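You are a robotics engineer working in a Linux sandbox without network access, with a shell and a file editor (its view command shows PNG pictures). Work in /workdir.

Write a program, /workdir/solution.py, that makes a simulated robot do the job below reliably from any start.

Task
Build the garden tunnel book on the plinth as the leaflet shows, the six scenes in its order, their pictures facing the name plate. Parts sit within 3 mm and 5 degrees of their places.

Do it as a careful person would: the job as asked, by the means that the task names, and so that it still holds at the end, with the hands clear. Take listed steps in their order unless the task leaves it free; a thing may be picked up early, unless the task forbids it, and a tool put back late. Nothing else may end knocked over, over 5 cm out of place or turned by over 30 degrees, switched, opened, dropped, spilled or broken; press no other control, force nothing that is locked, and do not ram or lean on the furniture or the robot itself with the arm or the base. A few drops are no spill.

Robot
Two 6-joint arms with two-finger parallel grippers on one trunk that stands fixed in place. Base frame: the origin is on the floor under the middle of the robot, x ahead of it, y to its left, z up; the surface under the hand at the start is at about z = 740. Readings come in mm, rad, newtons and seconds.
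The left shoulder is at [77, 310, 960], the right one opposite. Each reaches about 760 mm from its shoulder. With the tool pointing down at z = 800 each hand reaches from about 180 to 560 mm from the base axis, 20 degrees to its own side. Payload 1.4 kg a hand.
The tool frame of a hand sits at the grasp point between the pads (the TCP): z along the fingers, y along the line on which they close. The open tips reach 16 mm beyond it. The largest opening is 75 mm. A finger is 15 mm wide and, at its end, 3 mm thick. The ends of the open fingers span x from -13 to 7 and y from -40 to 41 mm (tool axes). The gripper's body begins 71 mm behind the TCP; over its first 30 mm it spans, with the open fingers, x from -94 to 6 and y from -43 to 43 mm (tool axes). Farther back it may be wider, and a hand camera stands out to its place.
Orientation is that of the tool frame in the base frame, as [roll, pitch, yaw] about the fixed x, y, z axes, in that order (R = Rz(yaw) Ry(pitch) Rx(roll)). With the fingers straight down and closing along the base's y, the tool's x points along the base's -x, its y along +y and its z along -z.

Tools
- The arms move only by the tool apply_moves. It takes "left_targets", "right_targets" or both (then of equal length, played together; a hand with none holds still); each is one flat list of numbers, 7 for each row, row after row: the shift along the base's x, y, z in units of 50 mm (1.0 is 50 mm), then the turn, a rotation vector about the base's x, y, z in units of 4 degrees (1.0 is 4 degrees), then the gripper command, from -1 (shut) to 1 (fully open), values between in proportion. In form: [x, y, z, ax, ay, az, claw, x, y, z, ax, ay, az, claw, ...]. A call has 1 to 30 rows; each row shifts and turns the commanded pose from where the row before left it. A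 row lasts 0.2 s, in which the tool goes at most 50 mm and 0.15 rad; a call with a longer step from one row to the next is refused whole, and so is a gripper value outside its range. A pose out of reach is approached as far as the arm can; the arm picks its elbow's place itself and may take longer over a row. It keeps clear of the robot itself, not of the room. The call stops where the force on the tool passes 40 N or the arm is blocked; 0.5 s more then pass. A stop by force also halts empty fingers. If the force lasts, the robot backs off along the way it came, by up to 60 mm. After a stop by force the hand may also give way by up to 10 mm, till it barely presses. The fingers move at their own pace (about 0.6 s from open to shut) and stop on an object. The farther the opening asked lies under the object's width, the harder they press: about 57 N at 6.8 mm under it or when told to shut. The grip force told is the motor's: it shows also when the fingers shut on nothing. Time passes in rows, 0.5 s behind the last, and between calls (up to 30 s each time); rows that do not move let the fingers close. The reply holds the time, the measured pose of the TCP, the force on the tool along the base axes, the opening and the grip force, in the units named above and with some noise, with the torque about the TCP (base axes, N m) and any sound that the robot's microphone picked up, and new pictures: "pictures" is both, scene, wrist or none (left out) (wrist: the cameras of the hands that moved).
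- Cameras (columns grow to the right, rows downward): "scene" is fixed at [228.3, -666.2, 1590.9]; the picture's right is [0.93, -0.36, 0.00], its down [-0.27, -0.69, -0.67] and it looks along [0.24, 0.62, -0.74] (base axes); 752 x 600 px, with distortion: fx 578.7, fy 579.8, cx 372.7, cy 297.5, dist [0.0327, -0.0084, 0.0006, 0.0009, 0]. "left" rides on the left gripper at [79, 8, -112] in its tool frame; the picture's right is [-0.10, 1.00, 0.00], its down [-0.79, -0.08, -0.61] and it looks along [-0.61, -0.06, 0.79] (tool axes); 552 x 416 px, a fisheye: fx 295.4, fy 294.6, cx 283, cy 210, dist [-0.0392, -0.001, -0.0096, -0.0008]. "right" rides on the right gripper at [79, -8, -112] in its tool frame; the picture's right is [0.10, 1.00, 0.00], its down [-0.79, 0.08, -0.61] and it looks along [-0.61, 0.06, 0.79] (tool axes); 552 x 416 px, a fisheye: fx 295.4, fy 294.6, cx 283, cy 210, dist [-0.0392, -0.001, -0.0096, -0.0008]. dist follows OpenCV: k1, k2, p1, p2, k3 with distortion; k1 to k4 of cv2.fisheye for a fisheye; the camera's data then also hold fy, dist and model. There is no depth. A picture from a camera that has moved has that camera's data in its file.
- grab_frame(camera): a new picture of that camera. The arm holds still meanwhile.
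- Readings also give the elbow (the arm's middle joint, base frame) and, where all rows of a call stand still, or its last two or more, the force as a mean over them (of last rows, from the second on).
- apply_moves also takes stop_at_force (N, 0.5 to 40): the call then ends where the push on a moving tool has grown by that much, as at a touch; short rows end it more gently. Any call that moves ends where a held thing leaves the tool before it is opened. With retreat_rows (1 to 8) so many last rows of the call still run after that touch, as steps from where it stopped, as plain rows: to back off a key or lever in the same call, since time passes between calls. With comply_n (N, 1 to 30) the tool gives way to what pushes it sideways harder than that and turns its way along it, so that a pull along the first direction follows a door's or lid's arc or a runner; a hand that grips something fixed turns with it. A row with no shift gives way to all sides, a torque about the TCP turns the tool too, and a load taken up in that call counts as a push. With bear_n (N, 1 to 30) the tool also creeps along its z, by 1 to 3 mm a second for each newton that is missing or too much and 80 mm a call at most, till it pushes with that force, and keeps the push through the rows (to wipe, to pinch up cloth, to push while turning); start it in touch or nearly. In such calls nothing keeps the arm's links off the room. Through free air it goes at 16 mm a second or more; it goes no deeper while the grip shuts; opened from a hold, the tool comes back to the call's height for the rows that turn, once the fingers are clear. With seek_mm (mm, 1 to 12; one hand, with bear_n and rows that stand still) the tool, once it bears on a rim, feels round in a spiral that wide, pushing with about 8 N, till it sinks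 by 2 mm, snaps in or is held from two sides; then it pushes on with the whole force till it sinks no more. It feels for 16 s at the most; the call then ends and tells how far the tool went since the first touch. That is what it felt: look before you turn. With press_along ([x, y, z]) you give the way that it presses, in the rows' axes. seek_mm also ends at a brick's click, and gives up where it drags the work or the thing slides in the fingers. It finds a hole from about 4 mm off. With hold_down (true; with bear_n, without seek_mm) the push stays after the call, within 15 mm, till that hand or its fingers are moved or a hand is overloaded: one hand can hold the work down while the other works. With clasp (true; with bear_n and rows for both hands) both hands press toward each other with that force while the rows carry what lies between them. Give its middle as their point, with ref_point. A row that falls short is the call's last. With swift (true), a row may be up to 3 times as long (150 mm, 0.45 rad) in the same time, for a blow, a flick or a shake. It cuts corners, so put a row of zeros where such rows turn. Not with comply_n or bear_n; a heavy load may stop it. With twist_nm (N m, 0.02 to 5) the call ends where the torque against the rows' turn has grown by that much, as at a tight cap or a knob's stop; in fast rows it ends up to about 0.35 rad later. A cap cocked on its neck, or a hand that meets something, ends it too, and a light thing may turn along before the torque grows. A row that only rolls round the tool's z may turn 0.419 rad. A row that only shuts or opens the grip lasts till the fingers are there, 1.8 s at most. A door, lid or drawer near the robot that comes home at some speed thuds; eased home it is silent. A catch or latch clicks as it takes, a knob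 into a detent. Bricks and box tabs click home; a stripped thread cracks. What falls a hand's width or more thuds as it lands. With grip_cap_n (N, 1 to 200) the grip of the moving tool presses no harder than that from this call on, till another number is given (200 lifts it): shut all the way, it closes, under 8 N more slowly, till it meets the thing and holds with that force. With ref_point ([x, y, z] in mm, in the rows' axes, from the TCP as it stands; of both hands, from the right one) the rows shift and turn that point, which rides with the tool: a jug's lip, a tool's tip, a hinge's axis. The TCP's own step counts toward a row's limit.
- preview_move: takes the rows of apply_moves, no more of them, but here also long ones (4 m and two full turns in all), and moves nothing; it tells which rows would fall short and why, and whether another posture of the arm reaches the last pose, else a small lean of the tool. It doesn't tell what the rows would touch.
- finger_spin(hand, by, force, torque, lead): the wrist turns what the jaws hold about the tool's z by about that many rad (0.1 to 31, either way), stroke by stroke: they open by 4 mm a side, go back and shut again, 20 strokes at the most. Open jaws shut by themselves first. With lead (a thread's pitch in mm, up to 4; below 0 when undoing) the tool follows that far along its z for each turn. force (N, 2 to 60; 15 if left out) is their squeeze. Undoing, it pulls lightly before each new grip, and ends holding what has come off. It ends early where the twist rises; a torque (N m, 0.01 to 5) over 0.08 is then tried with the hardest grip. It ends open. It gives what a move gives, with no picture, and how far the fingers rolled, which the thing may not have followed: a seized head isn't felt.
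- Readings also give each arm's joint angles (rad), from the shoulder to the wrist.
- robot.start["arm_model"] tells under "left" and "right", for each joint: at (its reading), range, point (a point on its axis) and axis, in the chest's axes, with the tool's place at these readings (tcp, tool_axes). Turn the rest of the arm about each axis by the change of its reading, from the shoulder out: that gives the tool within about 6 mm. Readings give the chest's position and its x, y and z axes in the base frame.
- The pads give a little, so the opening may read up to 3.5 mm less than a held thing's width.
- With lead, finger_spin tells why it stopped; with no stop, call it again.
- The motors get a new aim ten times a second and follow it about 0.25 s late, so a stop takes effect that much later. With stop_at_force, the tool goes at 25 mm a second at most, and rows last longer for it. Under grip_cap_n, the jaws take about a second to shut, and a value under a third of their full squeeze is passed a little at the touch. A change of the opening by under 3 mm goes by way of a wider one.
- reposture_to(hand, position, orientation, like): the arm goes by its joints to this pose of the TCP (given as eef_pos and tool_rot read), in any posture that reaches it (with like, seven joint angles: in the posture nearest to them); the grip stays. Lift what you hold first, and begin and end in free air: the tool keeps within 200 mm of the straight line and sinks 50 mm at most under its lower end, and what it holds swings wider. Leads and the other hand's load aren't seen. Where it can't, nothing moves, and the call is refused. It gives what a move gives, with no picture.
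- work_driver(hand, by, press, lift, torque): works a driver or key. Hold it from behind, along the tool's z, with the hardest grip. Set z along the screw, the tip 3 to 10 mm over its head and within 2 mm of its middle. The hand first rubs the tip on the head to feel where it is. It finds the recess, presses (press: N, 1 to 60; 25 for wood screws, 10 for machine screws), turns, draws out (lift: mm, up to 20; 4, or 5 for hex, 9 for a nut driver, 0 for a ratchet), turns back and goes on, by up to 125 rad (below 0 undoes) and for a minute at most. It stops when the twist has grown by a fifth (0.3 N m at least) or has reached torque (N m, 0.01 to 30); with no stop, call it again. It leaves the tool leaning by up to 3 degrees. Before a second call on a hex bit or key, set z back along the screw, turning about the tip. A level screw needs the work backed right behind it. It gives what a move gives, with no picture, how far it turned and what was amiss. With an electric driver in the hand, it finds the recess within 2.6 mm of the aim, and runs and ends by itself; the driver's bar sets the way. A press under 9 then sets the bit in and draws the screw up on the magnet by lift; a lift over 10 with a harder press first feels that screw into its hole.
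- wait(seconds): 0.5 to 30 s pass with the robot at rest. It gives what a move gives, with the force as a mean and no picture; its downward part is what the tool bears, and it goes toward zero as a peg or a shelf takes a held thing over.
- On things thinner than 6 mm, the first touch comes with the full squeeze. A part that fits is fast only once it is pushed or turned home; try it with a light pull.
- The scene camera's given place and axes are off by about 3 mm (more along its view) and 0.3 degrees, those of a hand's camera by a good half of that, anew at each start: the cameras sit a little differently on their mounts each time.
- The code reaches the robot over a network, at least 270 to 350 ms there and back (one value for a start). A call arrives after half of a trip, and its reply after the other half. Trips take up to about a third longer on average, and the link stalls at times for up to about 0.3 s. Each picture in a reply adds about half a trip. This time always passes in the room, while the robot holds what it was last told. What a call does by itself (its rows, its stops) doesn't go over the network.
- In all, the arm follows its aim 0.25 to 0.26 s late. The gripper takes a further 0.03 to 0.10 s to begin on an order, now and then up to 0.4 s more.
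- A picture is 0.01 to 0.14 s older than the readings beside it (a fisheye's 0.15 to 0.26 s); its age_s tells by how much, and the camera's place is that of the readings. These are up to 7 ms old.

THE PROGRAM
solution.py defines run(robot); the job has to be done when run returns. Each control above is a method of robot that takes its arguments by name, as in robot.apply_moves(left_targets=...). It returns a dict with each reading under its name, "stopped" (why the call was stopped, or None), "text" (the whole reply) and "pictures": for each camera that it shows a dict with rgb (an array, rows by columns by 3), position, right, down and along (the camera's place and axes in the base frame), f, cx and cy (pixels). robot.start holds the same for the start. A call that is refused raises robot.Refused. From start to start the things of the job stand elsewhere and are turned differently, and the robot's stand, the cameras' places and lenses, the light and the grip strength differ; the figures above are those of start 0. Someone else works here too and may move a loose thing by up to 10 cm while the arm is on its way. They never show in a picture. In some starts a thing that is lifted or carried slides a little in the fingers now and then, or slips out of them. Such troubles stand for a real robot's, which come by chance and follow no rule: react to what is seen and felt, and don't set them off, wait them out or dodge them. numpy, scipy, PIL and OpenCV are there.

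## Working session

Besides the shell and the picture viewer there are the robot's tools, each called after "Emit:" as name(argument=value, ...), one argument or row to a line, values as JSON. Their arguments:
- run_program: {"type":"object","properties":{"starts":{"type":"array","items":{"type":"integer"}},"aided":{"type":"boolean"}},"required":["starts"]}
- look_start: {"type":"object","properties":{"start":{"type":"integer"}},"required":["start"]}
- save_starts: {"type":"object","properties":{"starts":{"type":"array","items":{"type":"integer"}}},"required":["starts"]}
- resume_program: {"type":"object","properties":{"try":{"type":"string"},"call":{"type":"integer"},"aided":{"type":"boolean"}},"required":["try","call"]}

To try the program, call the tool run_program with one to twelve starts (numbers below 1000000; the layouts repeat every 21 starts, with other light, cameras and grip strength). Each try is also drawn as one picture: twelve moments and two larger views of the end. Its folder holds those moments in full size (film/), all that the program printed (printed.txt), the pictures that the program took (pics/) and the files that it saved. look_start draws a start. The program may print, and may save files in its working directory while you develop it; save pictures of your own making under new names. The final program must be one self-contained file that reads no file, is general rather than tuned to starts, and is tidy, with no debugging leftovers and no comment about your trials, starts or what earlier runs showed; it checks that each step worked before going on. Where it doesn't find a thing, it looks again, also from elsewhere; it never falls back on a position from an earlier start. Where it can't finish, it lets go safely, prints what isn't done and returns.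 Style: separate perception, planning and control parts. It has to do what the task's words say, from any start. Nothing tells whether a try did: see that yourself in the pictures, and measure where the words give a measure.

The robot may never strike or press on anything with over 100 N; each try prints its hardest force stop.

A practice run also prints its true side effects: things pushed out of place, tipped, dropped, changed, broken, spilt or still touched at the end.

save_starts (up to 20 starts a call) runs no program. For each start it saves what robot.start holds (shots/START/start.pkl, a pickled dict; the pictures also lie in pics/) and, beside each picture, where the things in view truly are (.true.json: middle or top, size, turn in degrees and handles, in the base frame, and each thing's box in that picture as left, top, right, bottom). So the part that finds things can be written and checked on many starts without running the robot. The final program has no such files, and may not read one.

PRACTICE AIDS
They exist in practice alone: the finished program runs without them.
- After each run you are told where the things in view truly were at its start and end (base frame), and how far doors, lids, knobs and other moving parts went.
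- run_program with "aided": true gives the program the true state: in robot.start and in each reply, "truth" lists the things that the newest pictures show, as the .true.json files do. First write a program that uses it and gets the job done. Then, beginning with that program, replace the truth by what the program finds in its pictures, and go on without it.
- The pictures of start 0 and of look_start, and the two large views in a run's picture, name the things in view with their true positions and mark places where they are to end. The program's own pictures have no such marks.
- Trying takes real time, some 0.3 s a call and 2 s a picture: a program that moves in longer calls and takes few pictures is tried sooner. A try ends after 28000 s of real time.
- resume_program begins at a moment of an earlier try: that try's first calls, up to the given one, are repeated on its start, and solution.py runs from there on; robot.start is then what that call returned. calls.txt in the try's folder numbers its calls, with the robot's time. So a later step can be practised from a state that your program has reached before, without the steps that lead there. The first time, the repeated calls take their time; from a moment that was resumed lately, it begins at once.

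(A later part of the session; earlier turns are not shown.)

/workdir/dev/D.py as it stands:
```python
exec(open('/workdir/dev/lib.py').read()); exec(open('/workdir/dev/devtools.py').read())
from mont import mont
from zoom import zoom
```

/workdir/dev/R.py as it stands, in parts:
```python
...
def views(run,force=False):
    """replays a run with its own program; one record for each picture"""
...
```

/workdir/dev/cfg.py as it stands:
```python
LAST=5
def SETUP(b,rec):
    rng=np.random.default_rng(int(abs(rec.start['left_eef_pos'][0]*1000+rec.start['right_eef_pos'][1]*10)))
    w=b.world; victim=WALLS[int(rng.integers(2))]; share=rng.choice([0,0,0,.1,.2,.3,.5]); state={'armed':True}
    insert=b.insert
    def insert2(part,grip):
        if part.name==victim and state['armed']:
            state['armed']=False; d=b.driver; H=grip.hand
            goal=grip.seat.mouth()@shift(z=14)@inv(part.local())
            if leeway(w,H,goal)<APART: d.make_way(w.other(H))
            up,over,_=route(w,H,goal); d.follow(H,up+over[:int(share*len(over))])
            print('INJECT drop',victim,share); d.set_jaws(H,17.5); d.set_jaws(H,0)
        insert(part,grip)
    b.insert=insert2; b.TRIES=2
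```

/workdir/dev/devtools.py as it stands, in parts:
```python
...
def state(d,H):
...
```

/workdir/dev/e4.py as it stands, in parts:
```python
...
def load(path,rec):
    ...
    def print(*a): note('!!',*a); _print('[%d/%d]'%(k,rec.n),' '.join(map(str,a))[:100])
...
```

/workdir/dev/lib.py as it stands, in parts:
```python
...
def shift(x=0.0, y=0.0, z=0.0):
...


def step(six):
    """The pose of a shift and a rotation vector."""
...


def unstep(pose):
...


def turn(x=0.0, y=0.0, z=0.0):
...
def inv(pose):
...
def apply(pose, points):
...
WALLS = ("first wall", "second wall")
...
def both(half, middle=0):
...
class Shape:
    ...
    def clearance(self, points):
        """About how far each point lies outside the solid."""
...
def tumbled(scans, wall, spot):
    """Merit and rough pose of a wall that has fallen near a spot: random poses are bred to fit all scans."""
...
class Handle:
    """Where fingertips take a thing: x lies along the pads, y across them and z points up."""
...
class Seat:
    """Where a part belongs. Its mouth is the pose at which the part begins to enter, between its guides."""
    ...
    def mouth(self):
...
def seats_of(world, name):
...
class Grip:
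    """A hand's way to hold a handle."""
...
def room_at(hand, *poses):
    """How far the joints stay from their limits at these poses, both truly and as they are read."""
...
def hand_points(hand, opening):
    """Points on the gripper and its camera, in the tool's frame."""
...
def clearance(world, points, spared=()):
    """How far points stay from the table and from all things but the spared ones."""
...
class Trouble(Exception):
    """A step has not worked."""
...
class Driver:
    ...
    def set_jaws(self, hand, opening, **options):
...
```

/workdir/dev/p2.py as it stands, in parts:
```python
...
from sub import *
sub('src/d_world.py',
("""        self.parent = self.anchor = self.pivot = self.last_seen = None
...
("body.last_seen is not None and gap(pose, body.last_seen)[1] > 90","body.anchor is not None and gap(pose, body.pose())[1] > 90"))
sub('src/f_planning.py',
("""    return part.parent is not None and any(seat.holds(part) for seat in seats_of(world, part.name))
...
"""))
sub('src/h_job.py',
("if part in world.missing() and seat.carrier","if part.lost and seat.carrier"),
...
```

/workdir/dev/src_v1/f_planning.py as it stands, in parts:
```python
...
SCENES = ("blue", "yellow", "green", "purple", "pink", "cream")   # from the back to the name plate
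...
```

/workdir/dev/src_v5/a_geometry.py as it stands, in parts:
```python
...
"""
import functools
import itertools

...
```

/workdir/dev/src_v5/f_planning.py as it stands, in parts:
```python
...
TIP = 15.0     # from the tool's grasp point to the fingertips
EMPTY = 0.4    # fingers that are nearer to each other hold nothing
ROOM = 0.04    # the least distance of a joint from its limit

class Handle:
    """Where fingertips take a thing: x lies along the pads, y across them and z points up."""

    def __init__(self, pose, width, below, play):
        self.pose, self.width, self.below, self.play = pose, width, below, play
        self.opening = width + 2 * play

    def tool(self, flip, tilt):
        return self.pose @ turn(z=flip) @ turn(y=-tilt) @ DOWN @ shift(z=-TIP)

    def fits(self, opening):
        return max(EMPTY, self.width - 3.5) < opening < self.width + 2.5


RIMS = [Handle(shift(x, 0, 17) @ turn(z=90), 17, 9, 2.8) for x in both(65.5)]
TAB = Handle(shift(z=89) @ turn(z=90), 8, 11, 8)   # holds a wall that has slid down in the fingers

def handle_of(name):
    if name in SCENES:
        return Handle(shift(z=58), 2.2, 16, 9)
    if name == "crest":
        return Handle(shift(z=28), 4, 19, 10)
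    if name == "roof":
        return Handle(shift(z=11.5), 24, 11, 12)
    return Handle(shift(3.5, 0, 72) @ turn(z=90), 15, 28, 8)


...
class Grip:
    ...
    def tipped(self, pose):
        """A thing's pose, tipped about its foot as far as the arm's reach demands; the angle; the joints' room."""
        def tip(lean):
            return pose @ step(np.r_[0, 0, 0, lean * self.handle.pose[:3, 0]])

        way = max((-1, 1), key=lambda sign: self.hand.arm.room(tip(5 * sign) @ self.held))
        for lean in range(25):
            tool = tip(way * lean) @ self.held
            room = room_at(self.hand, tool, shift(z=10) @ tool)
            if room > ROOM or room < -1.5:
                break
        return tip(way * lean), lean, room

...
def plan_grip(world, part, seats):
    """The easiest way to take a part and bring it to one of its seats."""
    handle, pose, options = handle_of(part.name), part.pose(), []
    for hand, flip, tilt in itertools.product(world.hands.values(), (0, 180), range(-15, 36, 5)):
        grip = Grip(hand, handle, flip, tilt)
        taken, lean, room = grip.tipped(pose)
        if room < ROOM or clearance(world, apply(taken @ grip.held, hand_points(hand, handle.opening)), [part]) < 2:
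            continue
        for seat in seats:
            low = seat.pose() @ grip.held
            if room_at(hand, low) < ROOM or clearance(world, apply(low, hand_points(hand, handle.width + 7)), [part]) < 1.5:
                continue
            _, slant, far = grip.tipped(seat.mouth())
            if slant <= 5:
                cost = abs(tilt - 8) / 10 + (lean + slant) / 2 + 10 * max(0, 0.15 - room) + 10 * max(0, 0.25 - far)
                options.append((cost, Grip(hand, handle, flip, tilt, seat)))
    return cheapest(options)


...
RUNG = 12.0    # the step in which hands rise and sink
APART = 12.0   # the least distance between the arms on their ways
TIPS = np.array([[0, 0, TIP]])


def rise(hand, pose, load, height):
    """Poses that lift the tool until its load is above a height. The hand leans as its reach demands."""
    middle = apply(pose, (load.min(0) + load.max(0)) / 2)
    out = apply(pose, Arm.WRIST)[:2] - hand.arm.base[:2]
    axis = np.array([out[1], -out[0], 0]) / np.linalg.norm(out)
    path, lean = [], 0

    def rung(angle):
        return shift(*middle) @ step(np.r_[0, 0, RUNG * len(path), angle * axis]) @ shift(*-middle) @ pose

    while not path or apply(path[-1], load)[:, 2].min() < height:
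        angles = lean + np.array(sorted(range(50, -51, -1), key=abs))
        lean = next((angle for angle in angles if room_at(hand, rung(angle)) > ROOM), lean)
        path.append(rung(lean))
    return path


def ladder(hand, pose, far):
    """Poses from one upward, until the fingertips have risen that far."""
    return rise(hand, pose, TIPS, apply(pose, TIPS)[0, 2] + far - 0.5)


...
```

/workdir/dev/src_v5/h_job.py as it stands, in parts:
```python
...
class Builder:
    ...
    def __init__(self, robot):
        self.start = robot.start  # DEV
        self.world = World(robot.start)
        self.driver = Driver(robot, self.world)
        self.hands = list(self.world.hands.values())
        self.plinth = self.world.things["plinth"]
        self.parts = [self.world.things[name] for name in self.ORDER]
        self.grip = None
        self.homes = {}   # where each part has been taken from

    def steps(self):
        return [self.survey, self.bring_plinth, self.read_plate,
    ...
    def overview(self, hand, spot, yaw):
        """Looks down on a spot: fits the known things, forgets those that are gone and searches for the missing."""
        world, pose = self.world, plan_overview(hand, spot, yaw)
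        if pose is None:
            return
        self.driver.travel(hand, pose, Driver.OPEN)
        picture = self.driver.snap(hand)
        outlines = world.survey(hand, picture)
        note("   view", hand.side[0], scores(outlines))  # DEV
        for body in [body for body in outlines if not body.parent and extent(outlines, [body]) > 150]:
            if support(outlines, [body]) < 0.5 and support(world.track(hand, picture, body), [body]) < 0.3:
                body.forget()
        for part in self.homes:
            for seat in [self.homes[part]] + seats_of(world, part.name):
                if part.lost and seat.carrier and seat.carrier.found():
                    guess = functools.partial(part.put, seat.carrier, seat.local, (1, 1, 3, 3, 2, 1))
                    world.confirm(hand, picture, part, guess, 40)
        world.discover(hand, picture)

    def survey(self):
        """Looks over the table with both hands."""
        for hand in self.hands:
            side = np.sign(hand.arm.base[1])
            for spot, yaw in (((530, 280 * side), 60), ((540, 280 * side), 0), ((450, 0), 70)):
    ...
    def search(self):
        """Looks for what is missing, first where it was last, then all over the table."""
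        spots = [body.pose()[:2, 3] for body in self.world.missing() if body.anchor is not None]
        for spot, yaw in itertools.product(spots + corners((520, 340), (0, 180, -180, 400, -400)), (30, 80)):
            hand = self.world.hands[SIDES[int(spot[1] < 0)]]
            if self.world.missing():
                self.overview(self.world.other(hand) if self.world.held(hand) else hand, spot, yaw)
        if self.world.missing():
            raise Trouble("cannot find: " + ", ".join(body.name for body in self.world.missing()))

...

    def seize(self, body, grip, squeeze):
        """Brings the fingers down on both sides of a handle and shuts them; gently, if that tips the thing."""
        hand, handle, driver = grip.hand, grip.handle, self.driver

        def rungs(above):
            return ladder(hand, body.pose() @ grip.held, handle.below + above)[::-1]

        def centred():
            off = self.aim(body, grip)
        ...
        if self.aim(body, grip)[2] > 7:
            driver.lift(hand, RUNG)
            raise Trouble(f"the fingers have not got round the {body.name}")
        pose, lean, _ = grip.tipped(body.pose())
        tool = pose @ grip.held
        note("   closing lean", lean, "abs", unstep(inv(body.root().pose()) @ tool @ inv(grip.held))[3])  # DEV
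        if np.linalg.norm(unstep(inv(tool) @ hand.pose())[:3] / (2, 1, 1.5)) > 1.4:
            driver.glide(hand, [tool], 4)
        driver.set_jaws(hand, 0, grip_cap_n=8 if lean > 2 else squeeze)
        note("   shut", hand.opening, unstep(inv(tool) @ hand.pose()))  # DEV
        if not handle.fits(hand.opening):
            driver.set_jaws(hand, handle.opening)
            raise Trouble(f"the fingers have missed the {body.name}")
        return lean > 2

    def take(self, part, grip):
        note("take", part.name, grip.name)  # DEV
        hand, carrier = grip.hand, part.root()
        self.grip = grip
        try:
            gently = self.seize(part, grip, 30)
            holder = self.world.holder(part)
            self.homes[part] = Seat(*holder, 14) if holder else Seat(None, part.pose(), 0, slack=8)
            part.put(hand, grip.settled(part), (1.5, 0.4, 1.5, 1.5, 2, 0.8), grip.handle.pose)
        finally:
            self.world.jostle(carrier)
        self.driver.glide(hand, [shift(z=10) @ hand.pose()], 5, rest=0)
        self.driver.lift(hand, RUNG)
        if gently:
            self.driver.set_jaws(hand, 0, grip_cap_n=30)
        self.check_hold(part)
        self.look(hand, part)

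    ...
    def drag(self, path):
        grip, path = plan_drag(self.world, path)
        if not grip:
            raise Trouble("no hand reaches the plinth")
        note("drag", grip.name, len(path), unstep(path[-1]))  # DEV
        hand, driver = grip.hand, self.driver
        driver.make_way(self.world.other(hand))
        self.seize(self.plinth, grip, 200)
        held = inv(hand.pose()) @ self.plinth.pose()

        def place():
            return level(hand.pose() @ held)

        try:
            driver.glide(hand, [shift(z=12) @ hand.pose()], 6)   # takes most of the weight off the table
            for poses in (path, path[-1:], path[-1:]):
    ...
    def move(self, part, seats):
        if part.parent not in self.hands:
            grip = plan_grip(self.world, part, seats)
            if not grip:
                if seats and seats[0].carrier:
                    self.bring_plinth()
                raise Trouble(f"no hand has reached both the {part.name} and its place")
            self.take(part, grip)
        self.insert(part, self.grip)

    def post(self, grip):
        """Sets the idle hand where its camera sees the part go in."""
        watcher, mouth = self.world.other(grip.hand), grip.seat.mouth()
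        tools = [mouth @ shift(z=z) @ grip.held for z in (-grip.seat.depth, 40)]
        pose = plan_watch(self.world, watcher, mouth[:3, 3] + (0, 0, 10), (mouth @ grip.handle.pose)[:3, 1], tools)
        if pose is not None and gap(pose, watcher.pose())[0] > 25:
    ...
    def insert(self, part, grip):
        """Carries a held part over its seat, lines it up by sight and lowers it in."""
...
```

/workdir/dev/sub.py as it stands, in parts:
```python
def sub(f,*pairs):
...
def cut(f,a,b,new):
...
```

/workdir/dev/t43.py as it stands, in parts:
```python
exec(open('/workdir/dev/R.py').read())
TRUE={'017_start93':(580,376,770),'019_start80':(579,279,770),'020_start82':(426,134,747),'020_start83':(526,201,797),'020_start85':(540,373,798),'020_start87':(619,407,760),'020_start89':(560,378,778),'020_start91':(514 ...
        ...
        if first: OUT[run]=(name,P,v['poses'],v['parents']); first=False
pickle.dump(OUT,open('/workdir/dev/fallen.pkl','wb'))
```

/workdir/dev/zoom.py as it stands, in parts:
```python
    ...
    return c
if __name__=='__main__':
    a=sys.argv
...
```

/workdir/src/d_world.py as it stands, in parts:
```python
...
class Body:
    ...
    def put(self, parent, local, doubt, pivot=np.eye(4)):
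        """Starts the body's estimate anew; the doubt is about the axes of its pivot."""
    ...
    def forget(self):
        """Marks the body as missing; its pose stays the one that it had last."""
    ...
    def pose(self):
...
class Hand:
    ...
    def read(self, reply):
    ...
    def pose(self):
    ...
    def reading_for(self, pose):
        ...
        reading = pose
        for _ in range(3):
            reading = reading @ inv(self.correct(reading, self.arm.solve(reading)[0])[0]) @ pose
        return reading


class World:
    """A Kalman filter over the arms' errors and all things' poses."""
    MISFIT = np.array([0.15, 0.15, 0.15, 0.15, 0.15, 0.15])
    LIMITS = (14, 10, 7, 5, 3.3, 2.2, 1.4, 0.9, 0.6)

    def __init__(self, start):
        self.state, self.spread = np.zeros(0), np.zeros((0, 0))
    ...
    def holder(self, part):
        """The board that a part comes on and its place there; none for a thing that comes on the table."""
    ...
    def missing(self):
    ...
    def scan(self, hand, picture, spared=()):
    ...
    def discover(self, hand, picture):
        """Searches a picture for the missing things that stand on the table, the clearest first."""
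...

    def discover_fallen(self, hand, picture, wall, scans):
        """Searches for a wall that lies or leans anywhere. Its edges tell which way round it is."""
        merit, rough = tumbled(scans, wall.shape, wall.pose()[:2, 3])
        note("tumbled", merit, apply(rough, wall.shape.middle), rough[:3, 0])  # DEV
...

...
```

```bash
cd /workdir; cat > dev/t44.py <<'E'
exec(open('/workdir/dev/R.py').read())
F=pickle.load(open('/workdir/dev/fallen.pkl','rb'))
def edge(a):
    s=np.sin(np.radians(a)); return Handle(shift(-3*s,0,91+6.3*abs(s))@turn(y=a),40,10,8)
def world_of(run):
    name,P,poses,parents=F[run]; V,L=views(run); w=World(L[0][1]); v=V[-1]
    for v in V:
        H=w.hands[v['side']]; w.state=w.state.copy(); w.state[H.rows]=v['errors']; w.state[H.foot.rows]=v['foot']
    for n,b in w.things.items():
        if n in poses:
            p=parents[n]
            b.put(w.things[p] if p else None,inv(poses[p])@poses[n] if p else poses[n],np.ones(6))
    W=w.things[name]; W.put(None,P,np.ones(6)); return w,W
if __name__=='__main__':
  for run in F:
    w,W=world_of(run); P=W.pose(); print(run,W.name,apply(P,W.shape.middle).round(),'normal',P[:3,0],'tab',P[:3,2])
    seats=seats_of(w,W.name)+[Seat(*w.holder(W),14)]
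    for H,flip,a in itertools.product(w.hands.values(),(0,180),range(-90,91,10)):
        h=edge(a); g=Grip(H,h,flip,0); T=P@g.held
        if T[2,2]>-.3: continue
        r=room_at(H,T,T@shift(z=-25),shift(z=10)@T)
        if r<0: continue
        c=clearance(w,apply(T,hand_points(H,h.opening)),[W])
        print('   ',H.side[0],flip,a,'down %.2f room %.2f clear %.1f'%(-T[2,2],r,c),[ '%.2f/%.0f'%(room_at(H,s.pose()@g.held,s.mouth()@shift(z=14)@g.held),clearance(w,apply(s.pose()@g.held,hand_points(H,47)),[W])) for s in seats])
E
python dev/t44.py
```

```text
017_start93 second wall [579. 378. 771.] normal [-0.01  0.   -1.  ] tab [ 0.07 -1.   -0.  ]
019_start80 second wall [577. 281. 770.] normal [-0. -0. -1.] tab [-0.2  -0.98  0.  ]
    l 0 -90 down 1.00 room 0.05 clear -0.9 ['-0.92/8', '-2.77/4']
    l 0 -80 down 0.98 room 0.04 clear -0.8 ['-0.31/30', '-2.51/27']
    l 180 -80 down 0.98 room 0.03 clear 10.7 ['-1.08/27', '-2.87/24']
    l 180 -70 down 0.94 room 0.05 clear 6.9 ['-1.08/40', '-2.61/40']
    l 180 -60 down 0.87 room 0.03 clear 2.3 ['-1.08/40', '-2.30/40']
020_start82 first wall [426. 135. 748.] normal [-0.01 -0.01 -1.  ] tab [-0.92 -0.38  0.01]
    l 0 -70 down 0.94 room 0.01 clear 4.7 ['-2.61/10', '0.08/40', '-1.00/11']
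    l 0 -60 down 0.87 room 0.07 clear -2.8 ['-2.19/14', '0.22/40', '-0.71/17']
    l 0 -50 down 0.77 room 0.11 clear -6.9 ['-1.70/26', '0.39/40', '-0.46/22']
    l 0 -40 down 0.65 room 0.13 clear -17.1 ['-1.16/40', '0.58/40', '-0.34/26']
    l 0 -30 down 0.51 room 0.12 clear -36.6 ['-1.07/40', '0.78/40', '-0.09/28']
    l 0 -20 down 0.35 room 0.05 clear -54.6 ['-1.07/40', '0.93/40', '0.06/31']
    l 180 -90 down 1.00 room 0.77 clear 8.2 ['-3.56/6', '-1.14/13', '-1.82/-4']
    l 180 -80 down 0.99 room 0.95 clear 7.4 ['-3.46/16', '-1.08/27', '-1.55/-2']
    l 180 -70 down 0.94 room 1.04 clear 6.5 ['-3.27/8', '-1.07/40', '-1.25/-2']
    l 180 -60 down 0.87 room 0.92 clear 5.8 ['-2.98/2', '-1.07/40', '-0.96/-4']
    l 180 -50 down 0.77 room 0.82 clear 5.3 ['-2.62/14', '-1.07/40', '-0.72/0']
    l 180 -40 down 0.65 room 0.74 clear 5.0 ['-2.20/21', '-1.06/40', '-0.52/6']
    l 180 -30 down 0.51 room 0.55 clear -16.5 ['-1.71/39', '-1.06/40', '-0.33/10']
    l 180 -20 down 0.35 room 0.37 clear -42.6 ['-1.17/40', '-1.06/40', '-0.16/14']
    r 180 -70 down 0.94 room 0.37 clear 6.5 ['-0.34/8', '-0.76/40', '-12.50/-2']
    r 180 -60 down 0.87 room 0.89 clear 5.8 ['-0.10/2', '-0.62/40', '-12.07/-4']
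    r 180 -50 down 0.77 room 1.15 clear 5.3 ['0.07/14', '-0.29/40', '-11.54/0']
    r 180 -40 down 0.65 room 1.04 clear -0.7 ['0.18/21', '-0.10/40', '-10.89/6']
    r 180 -30 down 0.51 room 0.94 clear -15.9 ['0.27/39', '0.05/40', '-10.15/10']
    r 180 -20 down 0.35 room 0.60 clear -42.0 ['0.33/40', '0.17/40', '-9.34/14']
020_start83 first wall [528. 204. 798.] normal [-0.02 -0.96 -0.27] tab [ 0.   -0.27  0.96]
    l 0 -80 down 0.44 room 0.10 clear 10.9 ['-0.32/32', '-3.06/18', '-0.92/7']
    l 0 -70 down 0.59 room 0.23 clear 15.6 ['0.09/40', '-2.70/22', '-0.63/11']
    l 0 -60 down 0.72 room 0.29 clear 15.9 ['0.23/40', '-2.28/18', '-0.44/17']
    l 0 -50 down 0.83 room 0.31 clear 16.2 ['0.40/40', '-1.78/35', '-0.23/22']
    l 0 -40 down 0.91 room 0.29 clear 16.4 ['0.59/40', '-1.24/40', '-0.04/26']
    l 0 -30 down 0.97 room 0.25 clear 16.6 ['0.79/40', '-1.07/40', '0.06/29']
    l 0 -20 down 1.00 room 0.14 clear 16.8 ['0.92/40', '-1.07/40', '0.11/31']
    l 180 -80 down 0.44 room 0.07 clear -3.5 ['-1.07/27', '-3.55/17', '-1.12/-2']
    l 180 -70 down 0.59 room 0.22 clear -3.8 ['-1.07/40', '-3.36/29', '-0.76/-3']
    l 180 -60 down 0.72 room 0.30 clear -3.9 ['-1.06/40', '-3.06/34', '-0.49/-4']
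    l 180 -50 down 0.83 room 0.33 clear -0.9 ['-1.06/40', '-2.71/32', '-0.30/-0']
    l 180 -40 down 0.91 room 0.33 clear 16.1 ['-1.05/40', '-2.28/40', '-0.16/5']
    l 180 -30 down 0.97 room 0.30 clear 16.4 ['-1.05/40', '-1.79/40', '-0.04/10']
    l 180 -20 down 1.00 room 0.26 clear 16.7 ['-1.05/40', '-1.25/40', '0.04/14']
    l 180 -10 down 0.99 room 0.19 clear 15.7 ['-1.06/40', '-0.67/40', '0.10/21']
    l 180 0 down 0.96 room 0.09 clear 13.8 ['-1.06/40', '-0.07/40', '0.13/25']
020_start85 first wall [539. 374. 798.] normal [ 0.02 -0.98 -0.19] tab [ 0.01 -0.19  0.98]
    l 0 -10 down 1.00 room 0.03 clear 16.7 ['0.65/40', '-1.08/40', '-0.27/33']
    l 0 0 down 0.98 room 0.07 clear 14.6 ['0.41/40', '-1.08/40', '-0.06/38']
    l 0 10 down 0.93 room 0.06 clear 14.7 ['0.17/40', '-1.07/40', '0.10/38']
    l 0 20 down 0.86 room 0.02 clear 14.8 ['-0.09/40', '-1.07/40', '0.23/37']
    l 180 10 down 0.93 room 0.02 clear 15.0 ['-1.07/40', '0.40/40', '-0.27/27']
    l 180 20 down 0.86 room 0.04 clear 15.2 ['-1.07/40', '0.72/40', '-0.08/31']
    l 180 30 down 0.75 room 0.01 clear 15.4 ['-1.08/40', '1.02/40', '0.08/34']
020_start87 second wall [619. 408. 761.] normal [0.26 0.04 0.97] tab [ 0.97 -0.04 -0.25]
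020_start89 first wall [559. 381. 779.] normal [ 0.01 -0.22 -0.98] tab [-0.06 -0.97  0.22]
    l 0 -90 down 0.98 room 0.14 clear 6.0 ['-3.43/2', '-0.96/9', '-2.09/0']
    l 0 -80 down 1.00 room 0.22 clear 5.7 ['-3.13/24', '-0.33/32', '-1.84/6']
    l 0 -70 down 0.99 room 0.25 clear 3.3 ['-2.76/27', '0.07/40', '-1.55/11']
    l 0 -60 down 0.95 room 0.24 clear -0.2 ['-2.33/22', '0.21/40', '-1.24/17']
    l 0 -50 down 0.89 room 0.17 clear -0.6 ['-1.83/37', '0.39/40', '-0.93/22']
    l 0 -40 down 0.79 room 0.06 clear -0.9 ['-1.28/40', '0.57/40', '-0.65/26']
    l 180 -80 down 1.00 room 0.05 clear 4.5 ['-3.64/20', '-1.07/27', '-2.17/-3']
    l 180 -70 down 0.99 room 0.16 clear 4.6 ['-3.43/22', '-1.07/40', '-1.88/-3']
    l 180 -60 down 0.95 room 0.23 clear 4.6 ['-3.14/16', '-1.06/40', '-1.57/-3']
    l 180 -50 down 0.89 room 0.25 clear 2.2 ['-2.77/19', '-1.06/40', '-1.30/-0']
    l 180 -40 down 0.79 room 0.22 clear 1.4 ['-2.34/28', '-1.05/40', '-1.05/5']
    l 180 -30 down 0.68 room 0.13 clear -0.6 ['-1.84/40', '-1.05/40', '-0.80/9']
020_start91 first wall [514. 287. 798.] normal [ 0.08 -0.96 -0.25] tab [ 0.03 -0.25  0.97]
    l 0 -70 down 0.57 room 0.13 clear 13.5 ['0.03/40', '-2.53/10', '-0.75/11']
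    l 0 -60 down 0.70 room 0.24 clear 16.1 ['0.18/40', '-2.11/5', '-0.56/17']
    l 0 -50 down 0.82 room 0.30 clear 16.4 ['0.35/40', '-1.63/26', '-0.34/22']
    l 0 -40 down 0.90 room 0.32 clear 16.6 ['0.54/40', '-1.09/40', '-0.09/26']
    l 0 -30 down 0.96 room 0.32 clear 16.7 ['0.73/40', '-1.08/40', '0.06/29']
    l 0 -20 down 1.00 room 0.30 clear 16.9 ['0.93/40', '-1.08/40', '0.16/31']
    l 0 -10 down 1.00 room 0.25 clear 16.0 ['0.70/40', '-1.08/40', '0.23/34']
    l 0 0 down 0.97 room 0.18 clear 14.0 ['0.48/40', '-1.08/40', '0.27/38']
    l 0 10 down 0.91 room 0.06 clear 14.1 ['0.24/40', '-1.08/40', '0.29/39']
    l 180 -70 down 0.57 room 0.12 clear -3.5 ['-1.08/40', '-3.18/1', '-0.87/-3']
    l 180 -60 down 0.70 room 0.23 clear -4.0 ['-1.07/40', '-2.89/2', '-0.60/-4']
    l 180 -50 down 0.82 room 0.30 clear -0.7 ['-1.07/40', '-2.54/4', '-0.38/-0']
    l 180 -40 down 0.90 room 0.33 clear 16.2 ['-1.07/40', '-2.12/17', '-0.29/5']
    l 180 -30 down 0.96 room 0.34 clear 16.5 ['-1.07/40', '-1.64/37', '-0.03/9']
    l 180 -20 down 1.00 room 0.33 clear 16.8 ['-1.07/40', '-1.10/40', '0.09/14']
    l 180 -10 down 1.00 room 0.30 clear 16.1 ['-1.07/40', '-0.53/40', '0.17/21']
    l 180 0 down 0.97 room 0.24 clear 14.2 ['-1.07/40', '0.06/40', '0.23/25']
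    l 180 10 down 0.91 room 0.15 clear 14.4 ['-1.07/40', '0.48/40', '0.26/28']
    l 180 20 down 0.82 room 0.01 clear 14.7 ['-1.08/40', '0.78/40', '0.28/31']
```

```bash
cd /workdir; python - <<'E'
import sys; sys.path.insert(0,'dev')
from sub import *
sub('src/f_planning.py',
('''    """Where fingertips take a thing: x lies along the pads, y across them and z points up."""

    def __init__(self, pose, width, below, play):
        self.pose, self.width, self.below, self.play = pose, width, below, play
        self.opening = width + 2 * play
''','''    """Where fingertips take a thing: x lies along the pads, y across them, and they come down along z.
    The hand may tilt about y, and the thing may be tipped about x."""

    def __init__(self, pose, width, below, play, tilts=range(-15, 36, 5), leans=range(25)):
        self.pose, self.width, self.below, self.play = pose, width, below, play
        self.opening, self.tilts, self.leans = width + 2 * play, tilts, leans
'''),
('''def handle_of(name):
    if name in SCENES:
        return Handle(shift(z=58), 2.2, 16, 9)
    if name == "crest":
        return Handle(shift(z=28), 4, 19, 10)
    if name == "roof":
        return Handle(shift(z=11.5), 24, 11, 12)
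    return Handle(shift(3.5, 0, 72) @ turn(z=90), 15, 28, 8)
''','''def tab_ends(angle):
    """The narrow sides of a wall's tab, for fingers that come at an angle and rest on the wall's top."""
    slope = np.sin(np.radians(angle))
    return Handle(shift(-3 * slope, 0, 90.3 + 6.3 * abs(slope)) @ turn(y=angle), 40, 10, 8, [0], [0])


def handles_of(part):
    if part.name in SCENES:
        return [Handle(shift(z=58), 2.2, 16, 9)]
    if part.name == "crest":
        return [Handle(shift(z=28), 4, 19, 10)]
    if part.name == "roof":
        return [Handle(shift(z=11.5), 24, 11, 12)]
    fallen = [] if part.parent else [tab_ends(angle) for angle in range(-70, 71, 5)]
    return [Handle(shift(3.5, 0, 72) @ turn(z=90), 15, 28, 8)] + fallen
'''),
("        for lean in range(25):\n","        for lean in self.handle.leans:\n"),
('''    handle, pose, options = handle_of(part.name), part.pose(), []
    for hand, flip, tilt in itertools.product(world.hands.values(), (0, 180), range(-15, 36, 5)):
        grip = Grip(hand, handle, flip, tilt)
''','''    pose, options = part.pose(), []
    ways = [(handle, tilt) for handle in handles_of(part) if (pose @ handle.pose)[2, 2] > 0.6 for tilt in handle.tilts]
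    for hand, flip, (handle, tilt) in itertools.product(world.hands.values(), (0, 180), ways):
        grip = Grip(hand, handle, flip, tilt)
'''),
('''            if slant <= 5:
                cost = abs(tilt - 8) / 10 + (lean + slant) / 2 + 10 * max(0, 0.15 - room) + 10 * max(0, 0.25 - far)
                options.append((cost, Grip(hand, handle, flip, tilt, seat)))
''','''            if slant <= 5 and far > ROOM:
                cost = abs(tilt - 8) / 10 + (lean + slant) / 2 + 10 * max(0, 0.15 - room) + 10 * max(0, 0.25 - far)
                options.append((cost - 2 * handle.pose[2, 2], Grip(hand, handle, flip, tilt, seat)))
'''),
('''def rise(hand, pose, load, height):
    """Poses that lift the tool until its load is above a height. The hand leans as its reach demands."""
''','''def rise(hand, pose, load, height, way=UP):
    """Poses that lift the tool until its load is above a height. The hand leans as its reach demands."""
'''),
("step(np.r_[0, 0, RUNG * len(path), angle * axis])","step(np.r_[RUNG * len(path) * way, angle * axis])"),
('''def ladder(hand, pose, far):
    """Poses from one upward, until the fingertips have risen that far."""
    return rise(hand, pose, TIPS, apply(pose, TIPS)[0, 2] + far - 0.5)
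''','''def ladder(hand, pose, far, way=UP):
    """Poses from one upward, until the fingertips have gone that far."""
    return rise(hand, pose, TIPS, apply(pose, TIPS)[0, 2] + (far - 0.5) * way[2], way)
'''),
("TIPS = np.array([[0, 0, TIP]])\n","TIPS = np.array([[0, 0, TIP]])\nUP = np.array([0, 0, 1.0])\n"),
)
sub('src/h_job.py',
('''            return ladder(hand, body.pose() @ grip.held, handle.below + above)[::-1]
''','''            way = (body.pose() @ handle.pose)[:3, 2]
            return ladder(hand, body.pose() @ grip.held, handle.below + above, way)[::-1]
'''),
('''        self.homes = {}   # where each part has been taken from
''','''        self.homes = {}   # where each part has been taken from
        self.scans = []   # the pictures of a search for a fallen wall
'''),
('''        world.discover(hand, picture)

''','''        world.discover(hand, picture)
        for wall in [body for body in world.missing() if body.name in WALLS]:
            self.scans = self.scans[-2:] + [world.scan(hand, picture)]
            world.discover_fallen(hand, picture, wall, self.scans, spot)

'''),
('''        """Looks for what is missing, first where it was last, then all over the table."""
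        spots = [body.pose()[:2, 3] for body in self.world.missing() if body.anchor is not None]
''','''        """Looks for what is missing, first round where it was last, then all over the table."""
        self.scans = []
        spots = [body.pose()[:2, 3] + offset for offset in ((0, 0), (-50, -80), (-50, 80))
                 for body in self.world.missing() if body.anchor is not None]
'''),
('''            gently = self.seize(part, grip, 30)
''','''            gently = self.seize(part, grip, 200 if part.name in WALLS and not part.parent else 30)
'''),
('''        try:
            self.insert(part, self.grip)
        except Trouble:
            self.driver.set_jaws(self.grip.hand, self.grip.handle.opening)
            part.forget()
            raise
''','''        for _ in range(3):
            try:
                return self.insert(part, self.grip)
            except Trouble as trouble:
                print(trouble)
            if part.parent not in self.hands or self.grip.hand.opening < EMPTY:
                break
        self.driver.set_jaws(self.grip.hand, self.grip.handle.opening)
        part.forget()
        raise Trouble(f"the {part.name} has not gone back to where it was")
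'''),
)
sub('src/d_world.py',
("    def discover_fallen(self, hand, picture, wall, scans):","    def discover_fallen(self, hand, picture, wall, scans, spot):"),
("tumbled(scans, wall.shape, wall.pose()[:2, 3])","tumbled(scans, wall.shape, spot)"),
)
E
python dev/build.py; cat > dev/t45.py <<'E'
__name__='x'; exec(open('/workdir/dev/t44.py').read())
for run in F:
    w,W=world_of(run); t=time.time(); g=plan_grip(w,W,seats_of(w,W.name)); print(run,g and (g.name,g.handle.width,unstep(g.handle.pose),g.tipped(W.pose())[1:],g.tipped(g.seat.mouth())[1:]),'%.0fs'%(time.time()-t))
E
python dev/t45.py; python dev/t16.py 0 5 0
```

```text
017_start93 None 0s
019_start80 None 0s
020_start82 ('right flip 180 tilt 0', 40, array([  2.3 ,   0.  ,  95.13,   0.  , -50.  ,   0.  ]), (0, np.float64(1.1607799077340222)), (0, np.float64(0.07815384616498666))) 0s
020_start83 ('left flip 0 tilt 0', 40, array([  0.78,   0.  ,  91.93,   0.  , -15.  ,   0.  ]), (0, np.float64(0.1462130271744264)), (0, np.float64(0.8235169784466569))) 2s
020_start85 ('left flip 0 tilt 10', 15, array([ 3.5,  0. , 72. ,  0. ,  0. , 90. ]), (0, np.float64(0.18414684764363987)), (0, np.float64(0.534962946994904))) 1s
020_start87 None 0s
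020_start89 ('left flip 0 tilt 0', 40, array([  2.82,   0.  ,  96.22,   0.  , -70.  ,   0.  ]), (0, np.float64(0.2870720690249813)), (0, np.float64(0.0852218695969853))) 0s
020_start91 ('left flip 0 tilt 0', 40, array([ 0. ,  0. , 90.3,  0. ,  0. ,  0. ]), (0, np.float64(0.24276598726175647)), (0, np.float64(0.4927357757870017))) 1s
0 +0 drag L0 0 n12; fir L0 10; sec L0 10; blu L180 5 /7/0; yel L180 10; gre L180 10; pur R0 10; pin L180 5; cre R0 10; roo R180 10; cre R180 5 /9/0;  9s
1 +0 drag L0 0 n12; fir L0 10; sec L0 15; blu L0 10 /7/0; yel L0 10; gre L0 10; pur R180 10; pin L0 10; cre R0 -15; roo R180 10; cre R0 5 /5/0;  9s
2 +0 roof L0 10 -> [320. 240.  37.] drag R0 30 n12; fir L0 10; sec L0 10; blu L0 15 /8/0; yel L0 10; gre L0 10; pur R0 10; pin L0 20; cre R0 10; roo L0 10; cre R180 5 /5/0;  10s
3 +0 drag R180 20 n12; fir L0 10; sec L0 10; blu L180 5 /6/0; yel L180 10; gre L180 10; pur R0 10; pin L180 10; cre R0 5; roo R0 10; cre R180 5 /5/0;  7s
4 +0 drag L0 0 n12; fir L0 10; sec L0 10; blu L180 5 /8/0; yel L180 10; gre L180 10; pur R0 10; pin L180 10 /1/0; cre R0 10; roo R180 10; cre R180 5 /7/0;  8s
```

```bash
cd /workdir; python - <<'E'
import sys; sys.path.insert(0,'dev')
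from sub import *
cut('src/f_planning.py','class Handle:','    def tool(self','''@dataclasses.dataclass(eq=False)
class Handle:
    """Where fingertips take a thing: x lies along the pads, y across them, and they come down along z."""
    pose: np.ndarray
    width: float
    below: float                       # how far it lies under the thing's top
    play: float                        # the gap on either side as the fingers come
    squeeze: float = 30                # N
    tilts: range = range(-15, 36, 5)   # how the hand may tilt about y
    leans: range = range(25)           # how the thing may be tipped about x

    @property
    def opening(self):
        return self.width + 2 * self.play

''')
sub('src/a_geometry.py',("import functools\n","import dataclasses\nimport functools\n"))
sub('src/f_planning.py',
("17, 9, 2.8) for x in both(65.5)]","17, 9, 2.8, squeeze=200) for x in both(65.5)]"),
("    return Handle(shift(-3 * slope, 0, 90.3 + 6.3 * abs(slope)) @ turn(y=angle), 40, 10, 8, [0], [0])\n",
 "    pose = shift(-3 * slope, 0, 90.3 + 6.3 * abs(slope)) @ turn(y=angle)\n    return Handle(pose, 40, 10, 8, squeeze=200, tilts=range(1), leans=range(1))\n"))
sub('src/h_job.py',
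("def seize(self, body, grip, squeeze):","def seize(self, body, grip):"),
("grip_cap_n=8 if lean > 2 else squeeze)","grip_cap_n=8 if lean > 2 else handle.squeeze)"),
("self.seize(part, grip, 200 if part.name in WALLS and not part.parent else 30)","self.seize(part, grip)"),
("self.driver.set_jaws(hand, 0, grip_cap_n=30)","self.driver.set_jaws(hand, 0, grip_cap_n=grip.handle.squeeze)"),
("self.seize(self.plinth, grip, 200)","self.seize(self.plinth, grip)"))
E
sed -i 's/b.TRIES=2/b.TRIES=3/' dev/cfg.py; python dev/build.py dev/devtools.py dev/e4.py dev/cfg.py; python dev/t45.py
```

```text
017_start93 None 0s
019_start80 None 0s
020_start82 ('right flip 180 tilt 0', 40, array([  2.3 ,   0.  ,  95.13,   0.  , -50.  ,   0.  ]), (0, np.float64(1.1607799077340222)), (0, np.float64(0.07815384616498666))) 0s
020_start83 ('left flip 0 tilt 0', 40, array([  0.78,   0.  ,  91.93,   0.  , -15.  ,   0.  ]), (0, np.float64(0.1462130271744264)), (0, np.float64(0.8235169784466569))) 2s
020_start85 ('left flip 0 tilt 10', 15, array([ 3.5,  0. , 72. ,  0. ,  0. , 90. ]), (0, np.float64(0.18414684764363987)), (0, np.float64(0.534962946994904))) 1s
020_start87 None 0s
020_start89 ('left flip 0 tilt 0', 40, array([  2.82,   0.  ,  96.22,   0.  , -70.  ,   0.  ]), (0, np.float64(0.2870720690249813)), (0, np.float64(0.0852218695969853))) 0s
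020_start91 ('left flip 0 tilt 0', 40, array([ 0. ,  0. , 90.3,  0. ,  0. ,  0. ]), (0, np.float64(0.24276598726175647)), (0, np.float64(0.4927357757870017))) 2s
```

Emit:
run_program(
  starts=[82],
)

```text
start 82: the program ran to its end; ended at 202 s after 110 calls; force stops 0; side effects: none; picture: runs/022_start82/film.png
truly, at the start (base frame, mm): weighted plinth middle [425.0, 47.0, 753.0], turned 93.0 degrees; grooved wall middle [530.0, 439.0, 799.0], turned -88.0 degrees; grooved wall middle [532.0, 384.0, 799.0], turned -88.0 degrees; blue sky scene middle [604.0, 270.0, 786.0], turned -88.0 degrees; yellow cottage scene middle [516.0, 267.0, 786.0], turned -88.0 degrees; green fence scene middle [472.0, 266.0, 786.0], turned -88.0 degrees; purple vine scene middle [496.0, -162.0, 786.0], turned -93.0 degrees; pink blossom scene middle [560.0, 269.0, 786.0], turned -88.0 degrees; cream arch scene middle [562.0, -165.0, 786.0], turned -93.0 degrees; pergola roof middle [450.0, -340.0, 760.0], turned -104.0 degrees; gold crest middle [602.0, -297.0, 772.0], turned -93.0 degrees; board for roof and scenes middle [539.0, -236.0, 750.0], turned -93.0 degrees; board for walls and scenes middle [534.0, 338.0, 751.0], turned -88.0 degrees
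truly, at the end (base frame, mm): weighted plinth middle [326.0, 4.0, 753.0], turned 133.0 degrees; grooved wall middle [292.0, 41.0, 802.0], turned -47.0 degrees; grooved wall middle [359.0, -33.0, 802.0], turned 133.0 degrees; blue sky scene middle [604.0, 270.0, 786.0], turned -88.0 degrees; yellow cottage scene middle [516.0, 267.0, 786.0], turned -88.0 degrees; green fence scene middle [472.0, 266.0, 786.0], turned -88.0 degrees; purple vine scene middle [496.0, -162.0, 786.0], turned -93.0 degrees; pink blossom scene middle [560.0, 269.0, 786.0], turned -88.0 degrees; cream arch scene middle [562.0, -165.0, 786.0], turned -93.0 degrees; pergola roof middle [450.0, -340.0, 760.0], turned -104.0 degrees; gold crest middle [602.0, -297.0, 772.0], turned -93.0 degrees; board for roof and scenes middle [539.0, -236.0, 750.0], turned -93.0 degrees; board for walls and scenes middle [534.0, 338.0, 751.0], turned -88.0 degrees
[3/43] INJECT drop first wall 0.5
[3/45] the first wall has slipped out
```

```bash
cd /workdir; sed -n '/INJECT/,/== step 4/p' runs/022_start82/notes.txt | grep -v "   way" | cut -c1-220
```

```text
!! INJECT drop first wall 0.50
   REPLY l t 96.20 F [ 2.  -0.6  0.1] miss [-0.8 -0.2 -0.3  0.   0.1 -0.2] op 17.00 ['heard: thud'] None
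!! the first wall has slipped out
   view l plin 392/95 roof 177/85 BL 675/90 BR 128/98 W2 178/94 blue 27/100 yell 215/75 gree 240/62 purp 40/91 pink 166/77 f 71/76 f 76/80
  fit W1 462/12 [532.12 390.1  748.74  -0.04  -0.03 -88.09]
  fit W1 301/2 [361.45 -34.31 751.96   0.03   0.02 132.59]
  fit W1 176/2 [289.71  43.73 751.99  -0.02   0.02 -47.41]
tumbled 0.40 [428.18 138.96 761.82] [ 0.08  0.11 -0.99]
  fit W1 152/84 [ 475.79  155.03  750.43  114.41   22.06 -115.31]
take first wall right flip 180 tilt 0
   look r first wall plin 253/72 BL 376/74 BR 124/80 W1 165/74 W2 71/90 blue 38/93 yell 57/100 gree 29/96 purp 16/88 pink 40/90 crea 55/28 f 84/88 f 76/88
   aim [ 2.56 -3.68 37.7 ] lean 115.20 joints [1.03 0.76 1.65 0.17 1.96 0.51]
   look r first wall plin 217/55 BL 282/80 BR 75/87 W1 95/78 W2 181/96 blue 12/94 yell 22/95 pink 21/73 crea 38/6 f 76/82 f 76/77
   aim [ 1.69  0.84 -0.  ] lean 115.16 joints [0.99 0.87 1.58 0.1  1.95 0.48]
   closing lean 0 abs -0.00
   shut 38.90 [ 0.11  1.01  0.77 -0.09 -0.55 -0.26]
   look r first wall plin 182/75 BL 283/83 BR 92/88 W1 116/66 W2 217/89 blue 18/92 yell 14/77 gree 72/58 pink 30/68 crea 41/21
   look l first wall plin 386/90 roof 186/90 cres 32/83 BR 434/94 W1 164/90 purp 50/80 crea 114/69 f 89/23 f 70/55
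   look r first wall plin 272/95 BL 383/81 W1 164/90 blue 6/78 yell 53/81 gree 87/57 pink 23/76
  offset 4.29 13.40 [-0.24 -4.29 13.4   0.03 -0.24 -0.1 ] in hand [-1.9  -0.04 -0.68 -0.27 -0.51  0.24]
   look l first wall plin 403/93 roof 165/89 cres 32/83 BR 456/93 W1 213/80 purp 53/77 crea 112/67 f 89/21 f 67/52
   look r first wall plin 244/100 BL 402/82 W1 164/93 yell 70/74 gree 88/63 pink 22/80
  offset 2.58 3.74 [ 2.41  2.57  3.74  0.51 -0.47 -0.09] in hand [-1.91 -0.02 -0.69 -0.35 -0.49  0.28]
   look l first wall plin 405/92 roof 168/89 cres 32/82 BR 458/90 W1 190/88 purp 53/67 crea 112/72 f 89/22 f 66/54
   look r first wall plin 246/99 BL 401/79 W1 163/90 blue 4/71 yell 69/74 gree 89/63 pink 27/81
  offset 0.63 4.10 [ 0.55 -0.59  4.1  -0.36 -0.16 -0.11] in hand [-1.87 -0.02 -0.63 -0.34 -0.5   0.28]
   look l first wall plin 396/93 roof 112/90 cres 32/86 BR 456/93 W1 204/91 purp 54/73 crea 111/67 f 89/20 f 65/46
   look r first wall plin 244/99 BL 400/83 W1 140/86 W2 28/96 yell 67/75 gree 93/68 pink 16/66
  offset 0.80 -9.08 [-0.06 -0.8  -9.08 -0.32  0.07 -0.07] in hand [-1.75 -0.02 -0.33 -0.34 -0.49  0.29]
   look l first wall plin 401/93 roof 92/91 cres 32/88 BR 454/93 W1 199/92 purp 52/75 crea 112/62 f 89/17 f 63/44
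   look r first wall plin 257/100 BL 398/78 W1 183/89 W2 14/90 yell 57/77 gree 94/70 pink 12/80
  offset 0.12 -13.77 [ -0.08  -0.08 -13.77  -0.04   0.04  -0.05] in hand [-1.8  -0.02 -0.34 -0.31 -0.45  0.33]
   look l first wall plin 401/93 roof 198/90 cres 32/88 BR 455/93 W1 215/93 purp 53/76 crea 112/72 f 89/19 f 72/58
  seated 1 0.23 0.38 [ 0.2   0.21  0.38  0.09 -0.19 -0.05]
== step 4 call 78 t 149.10 real 237 cpu 25
```

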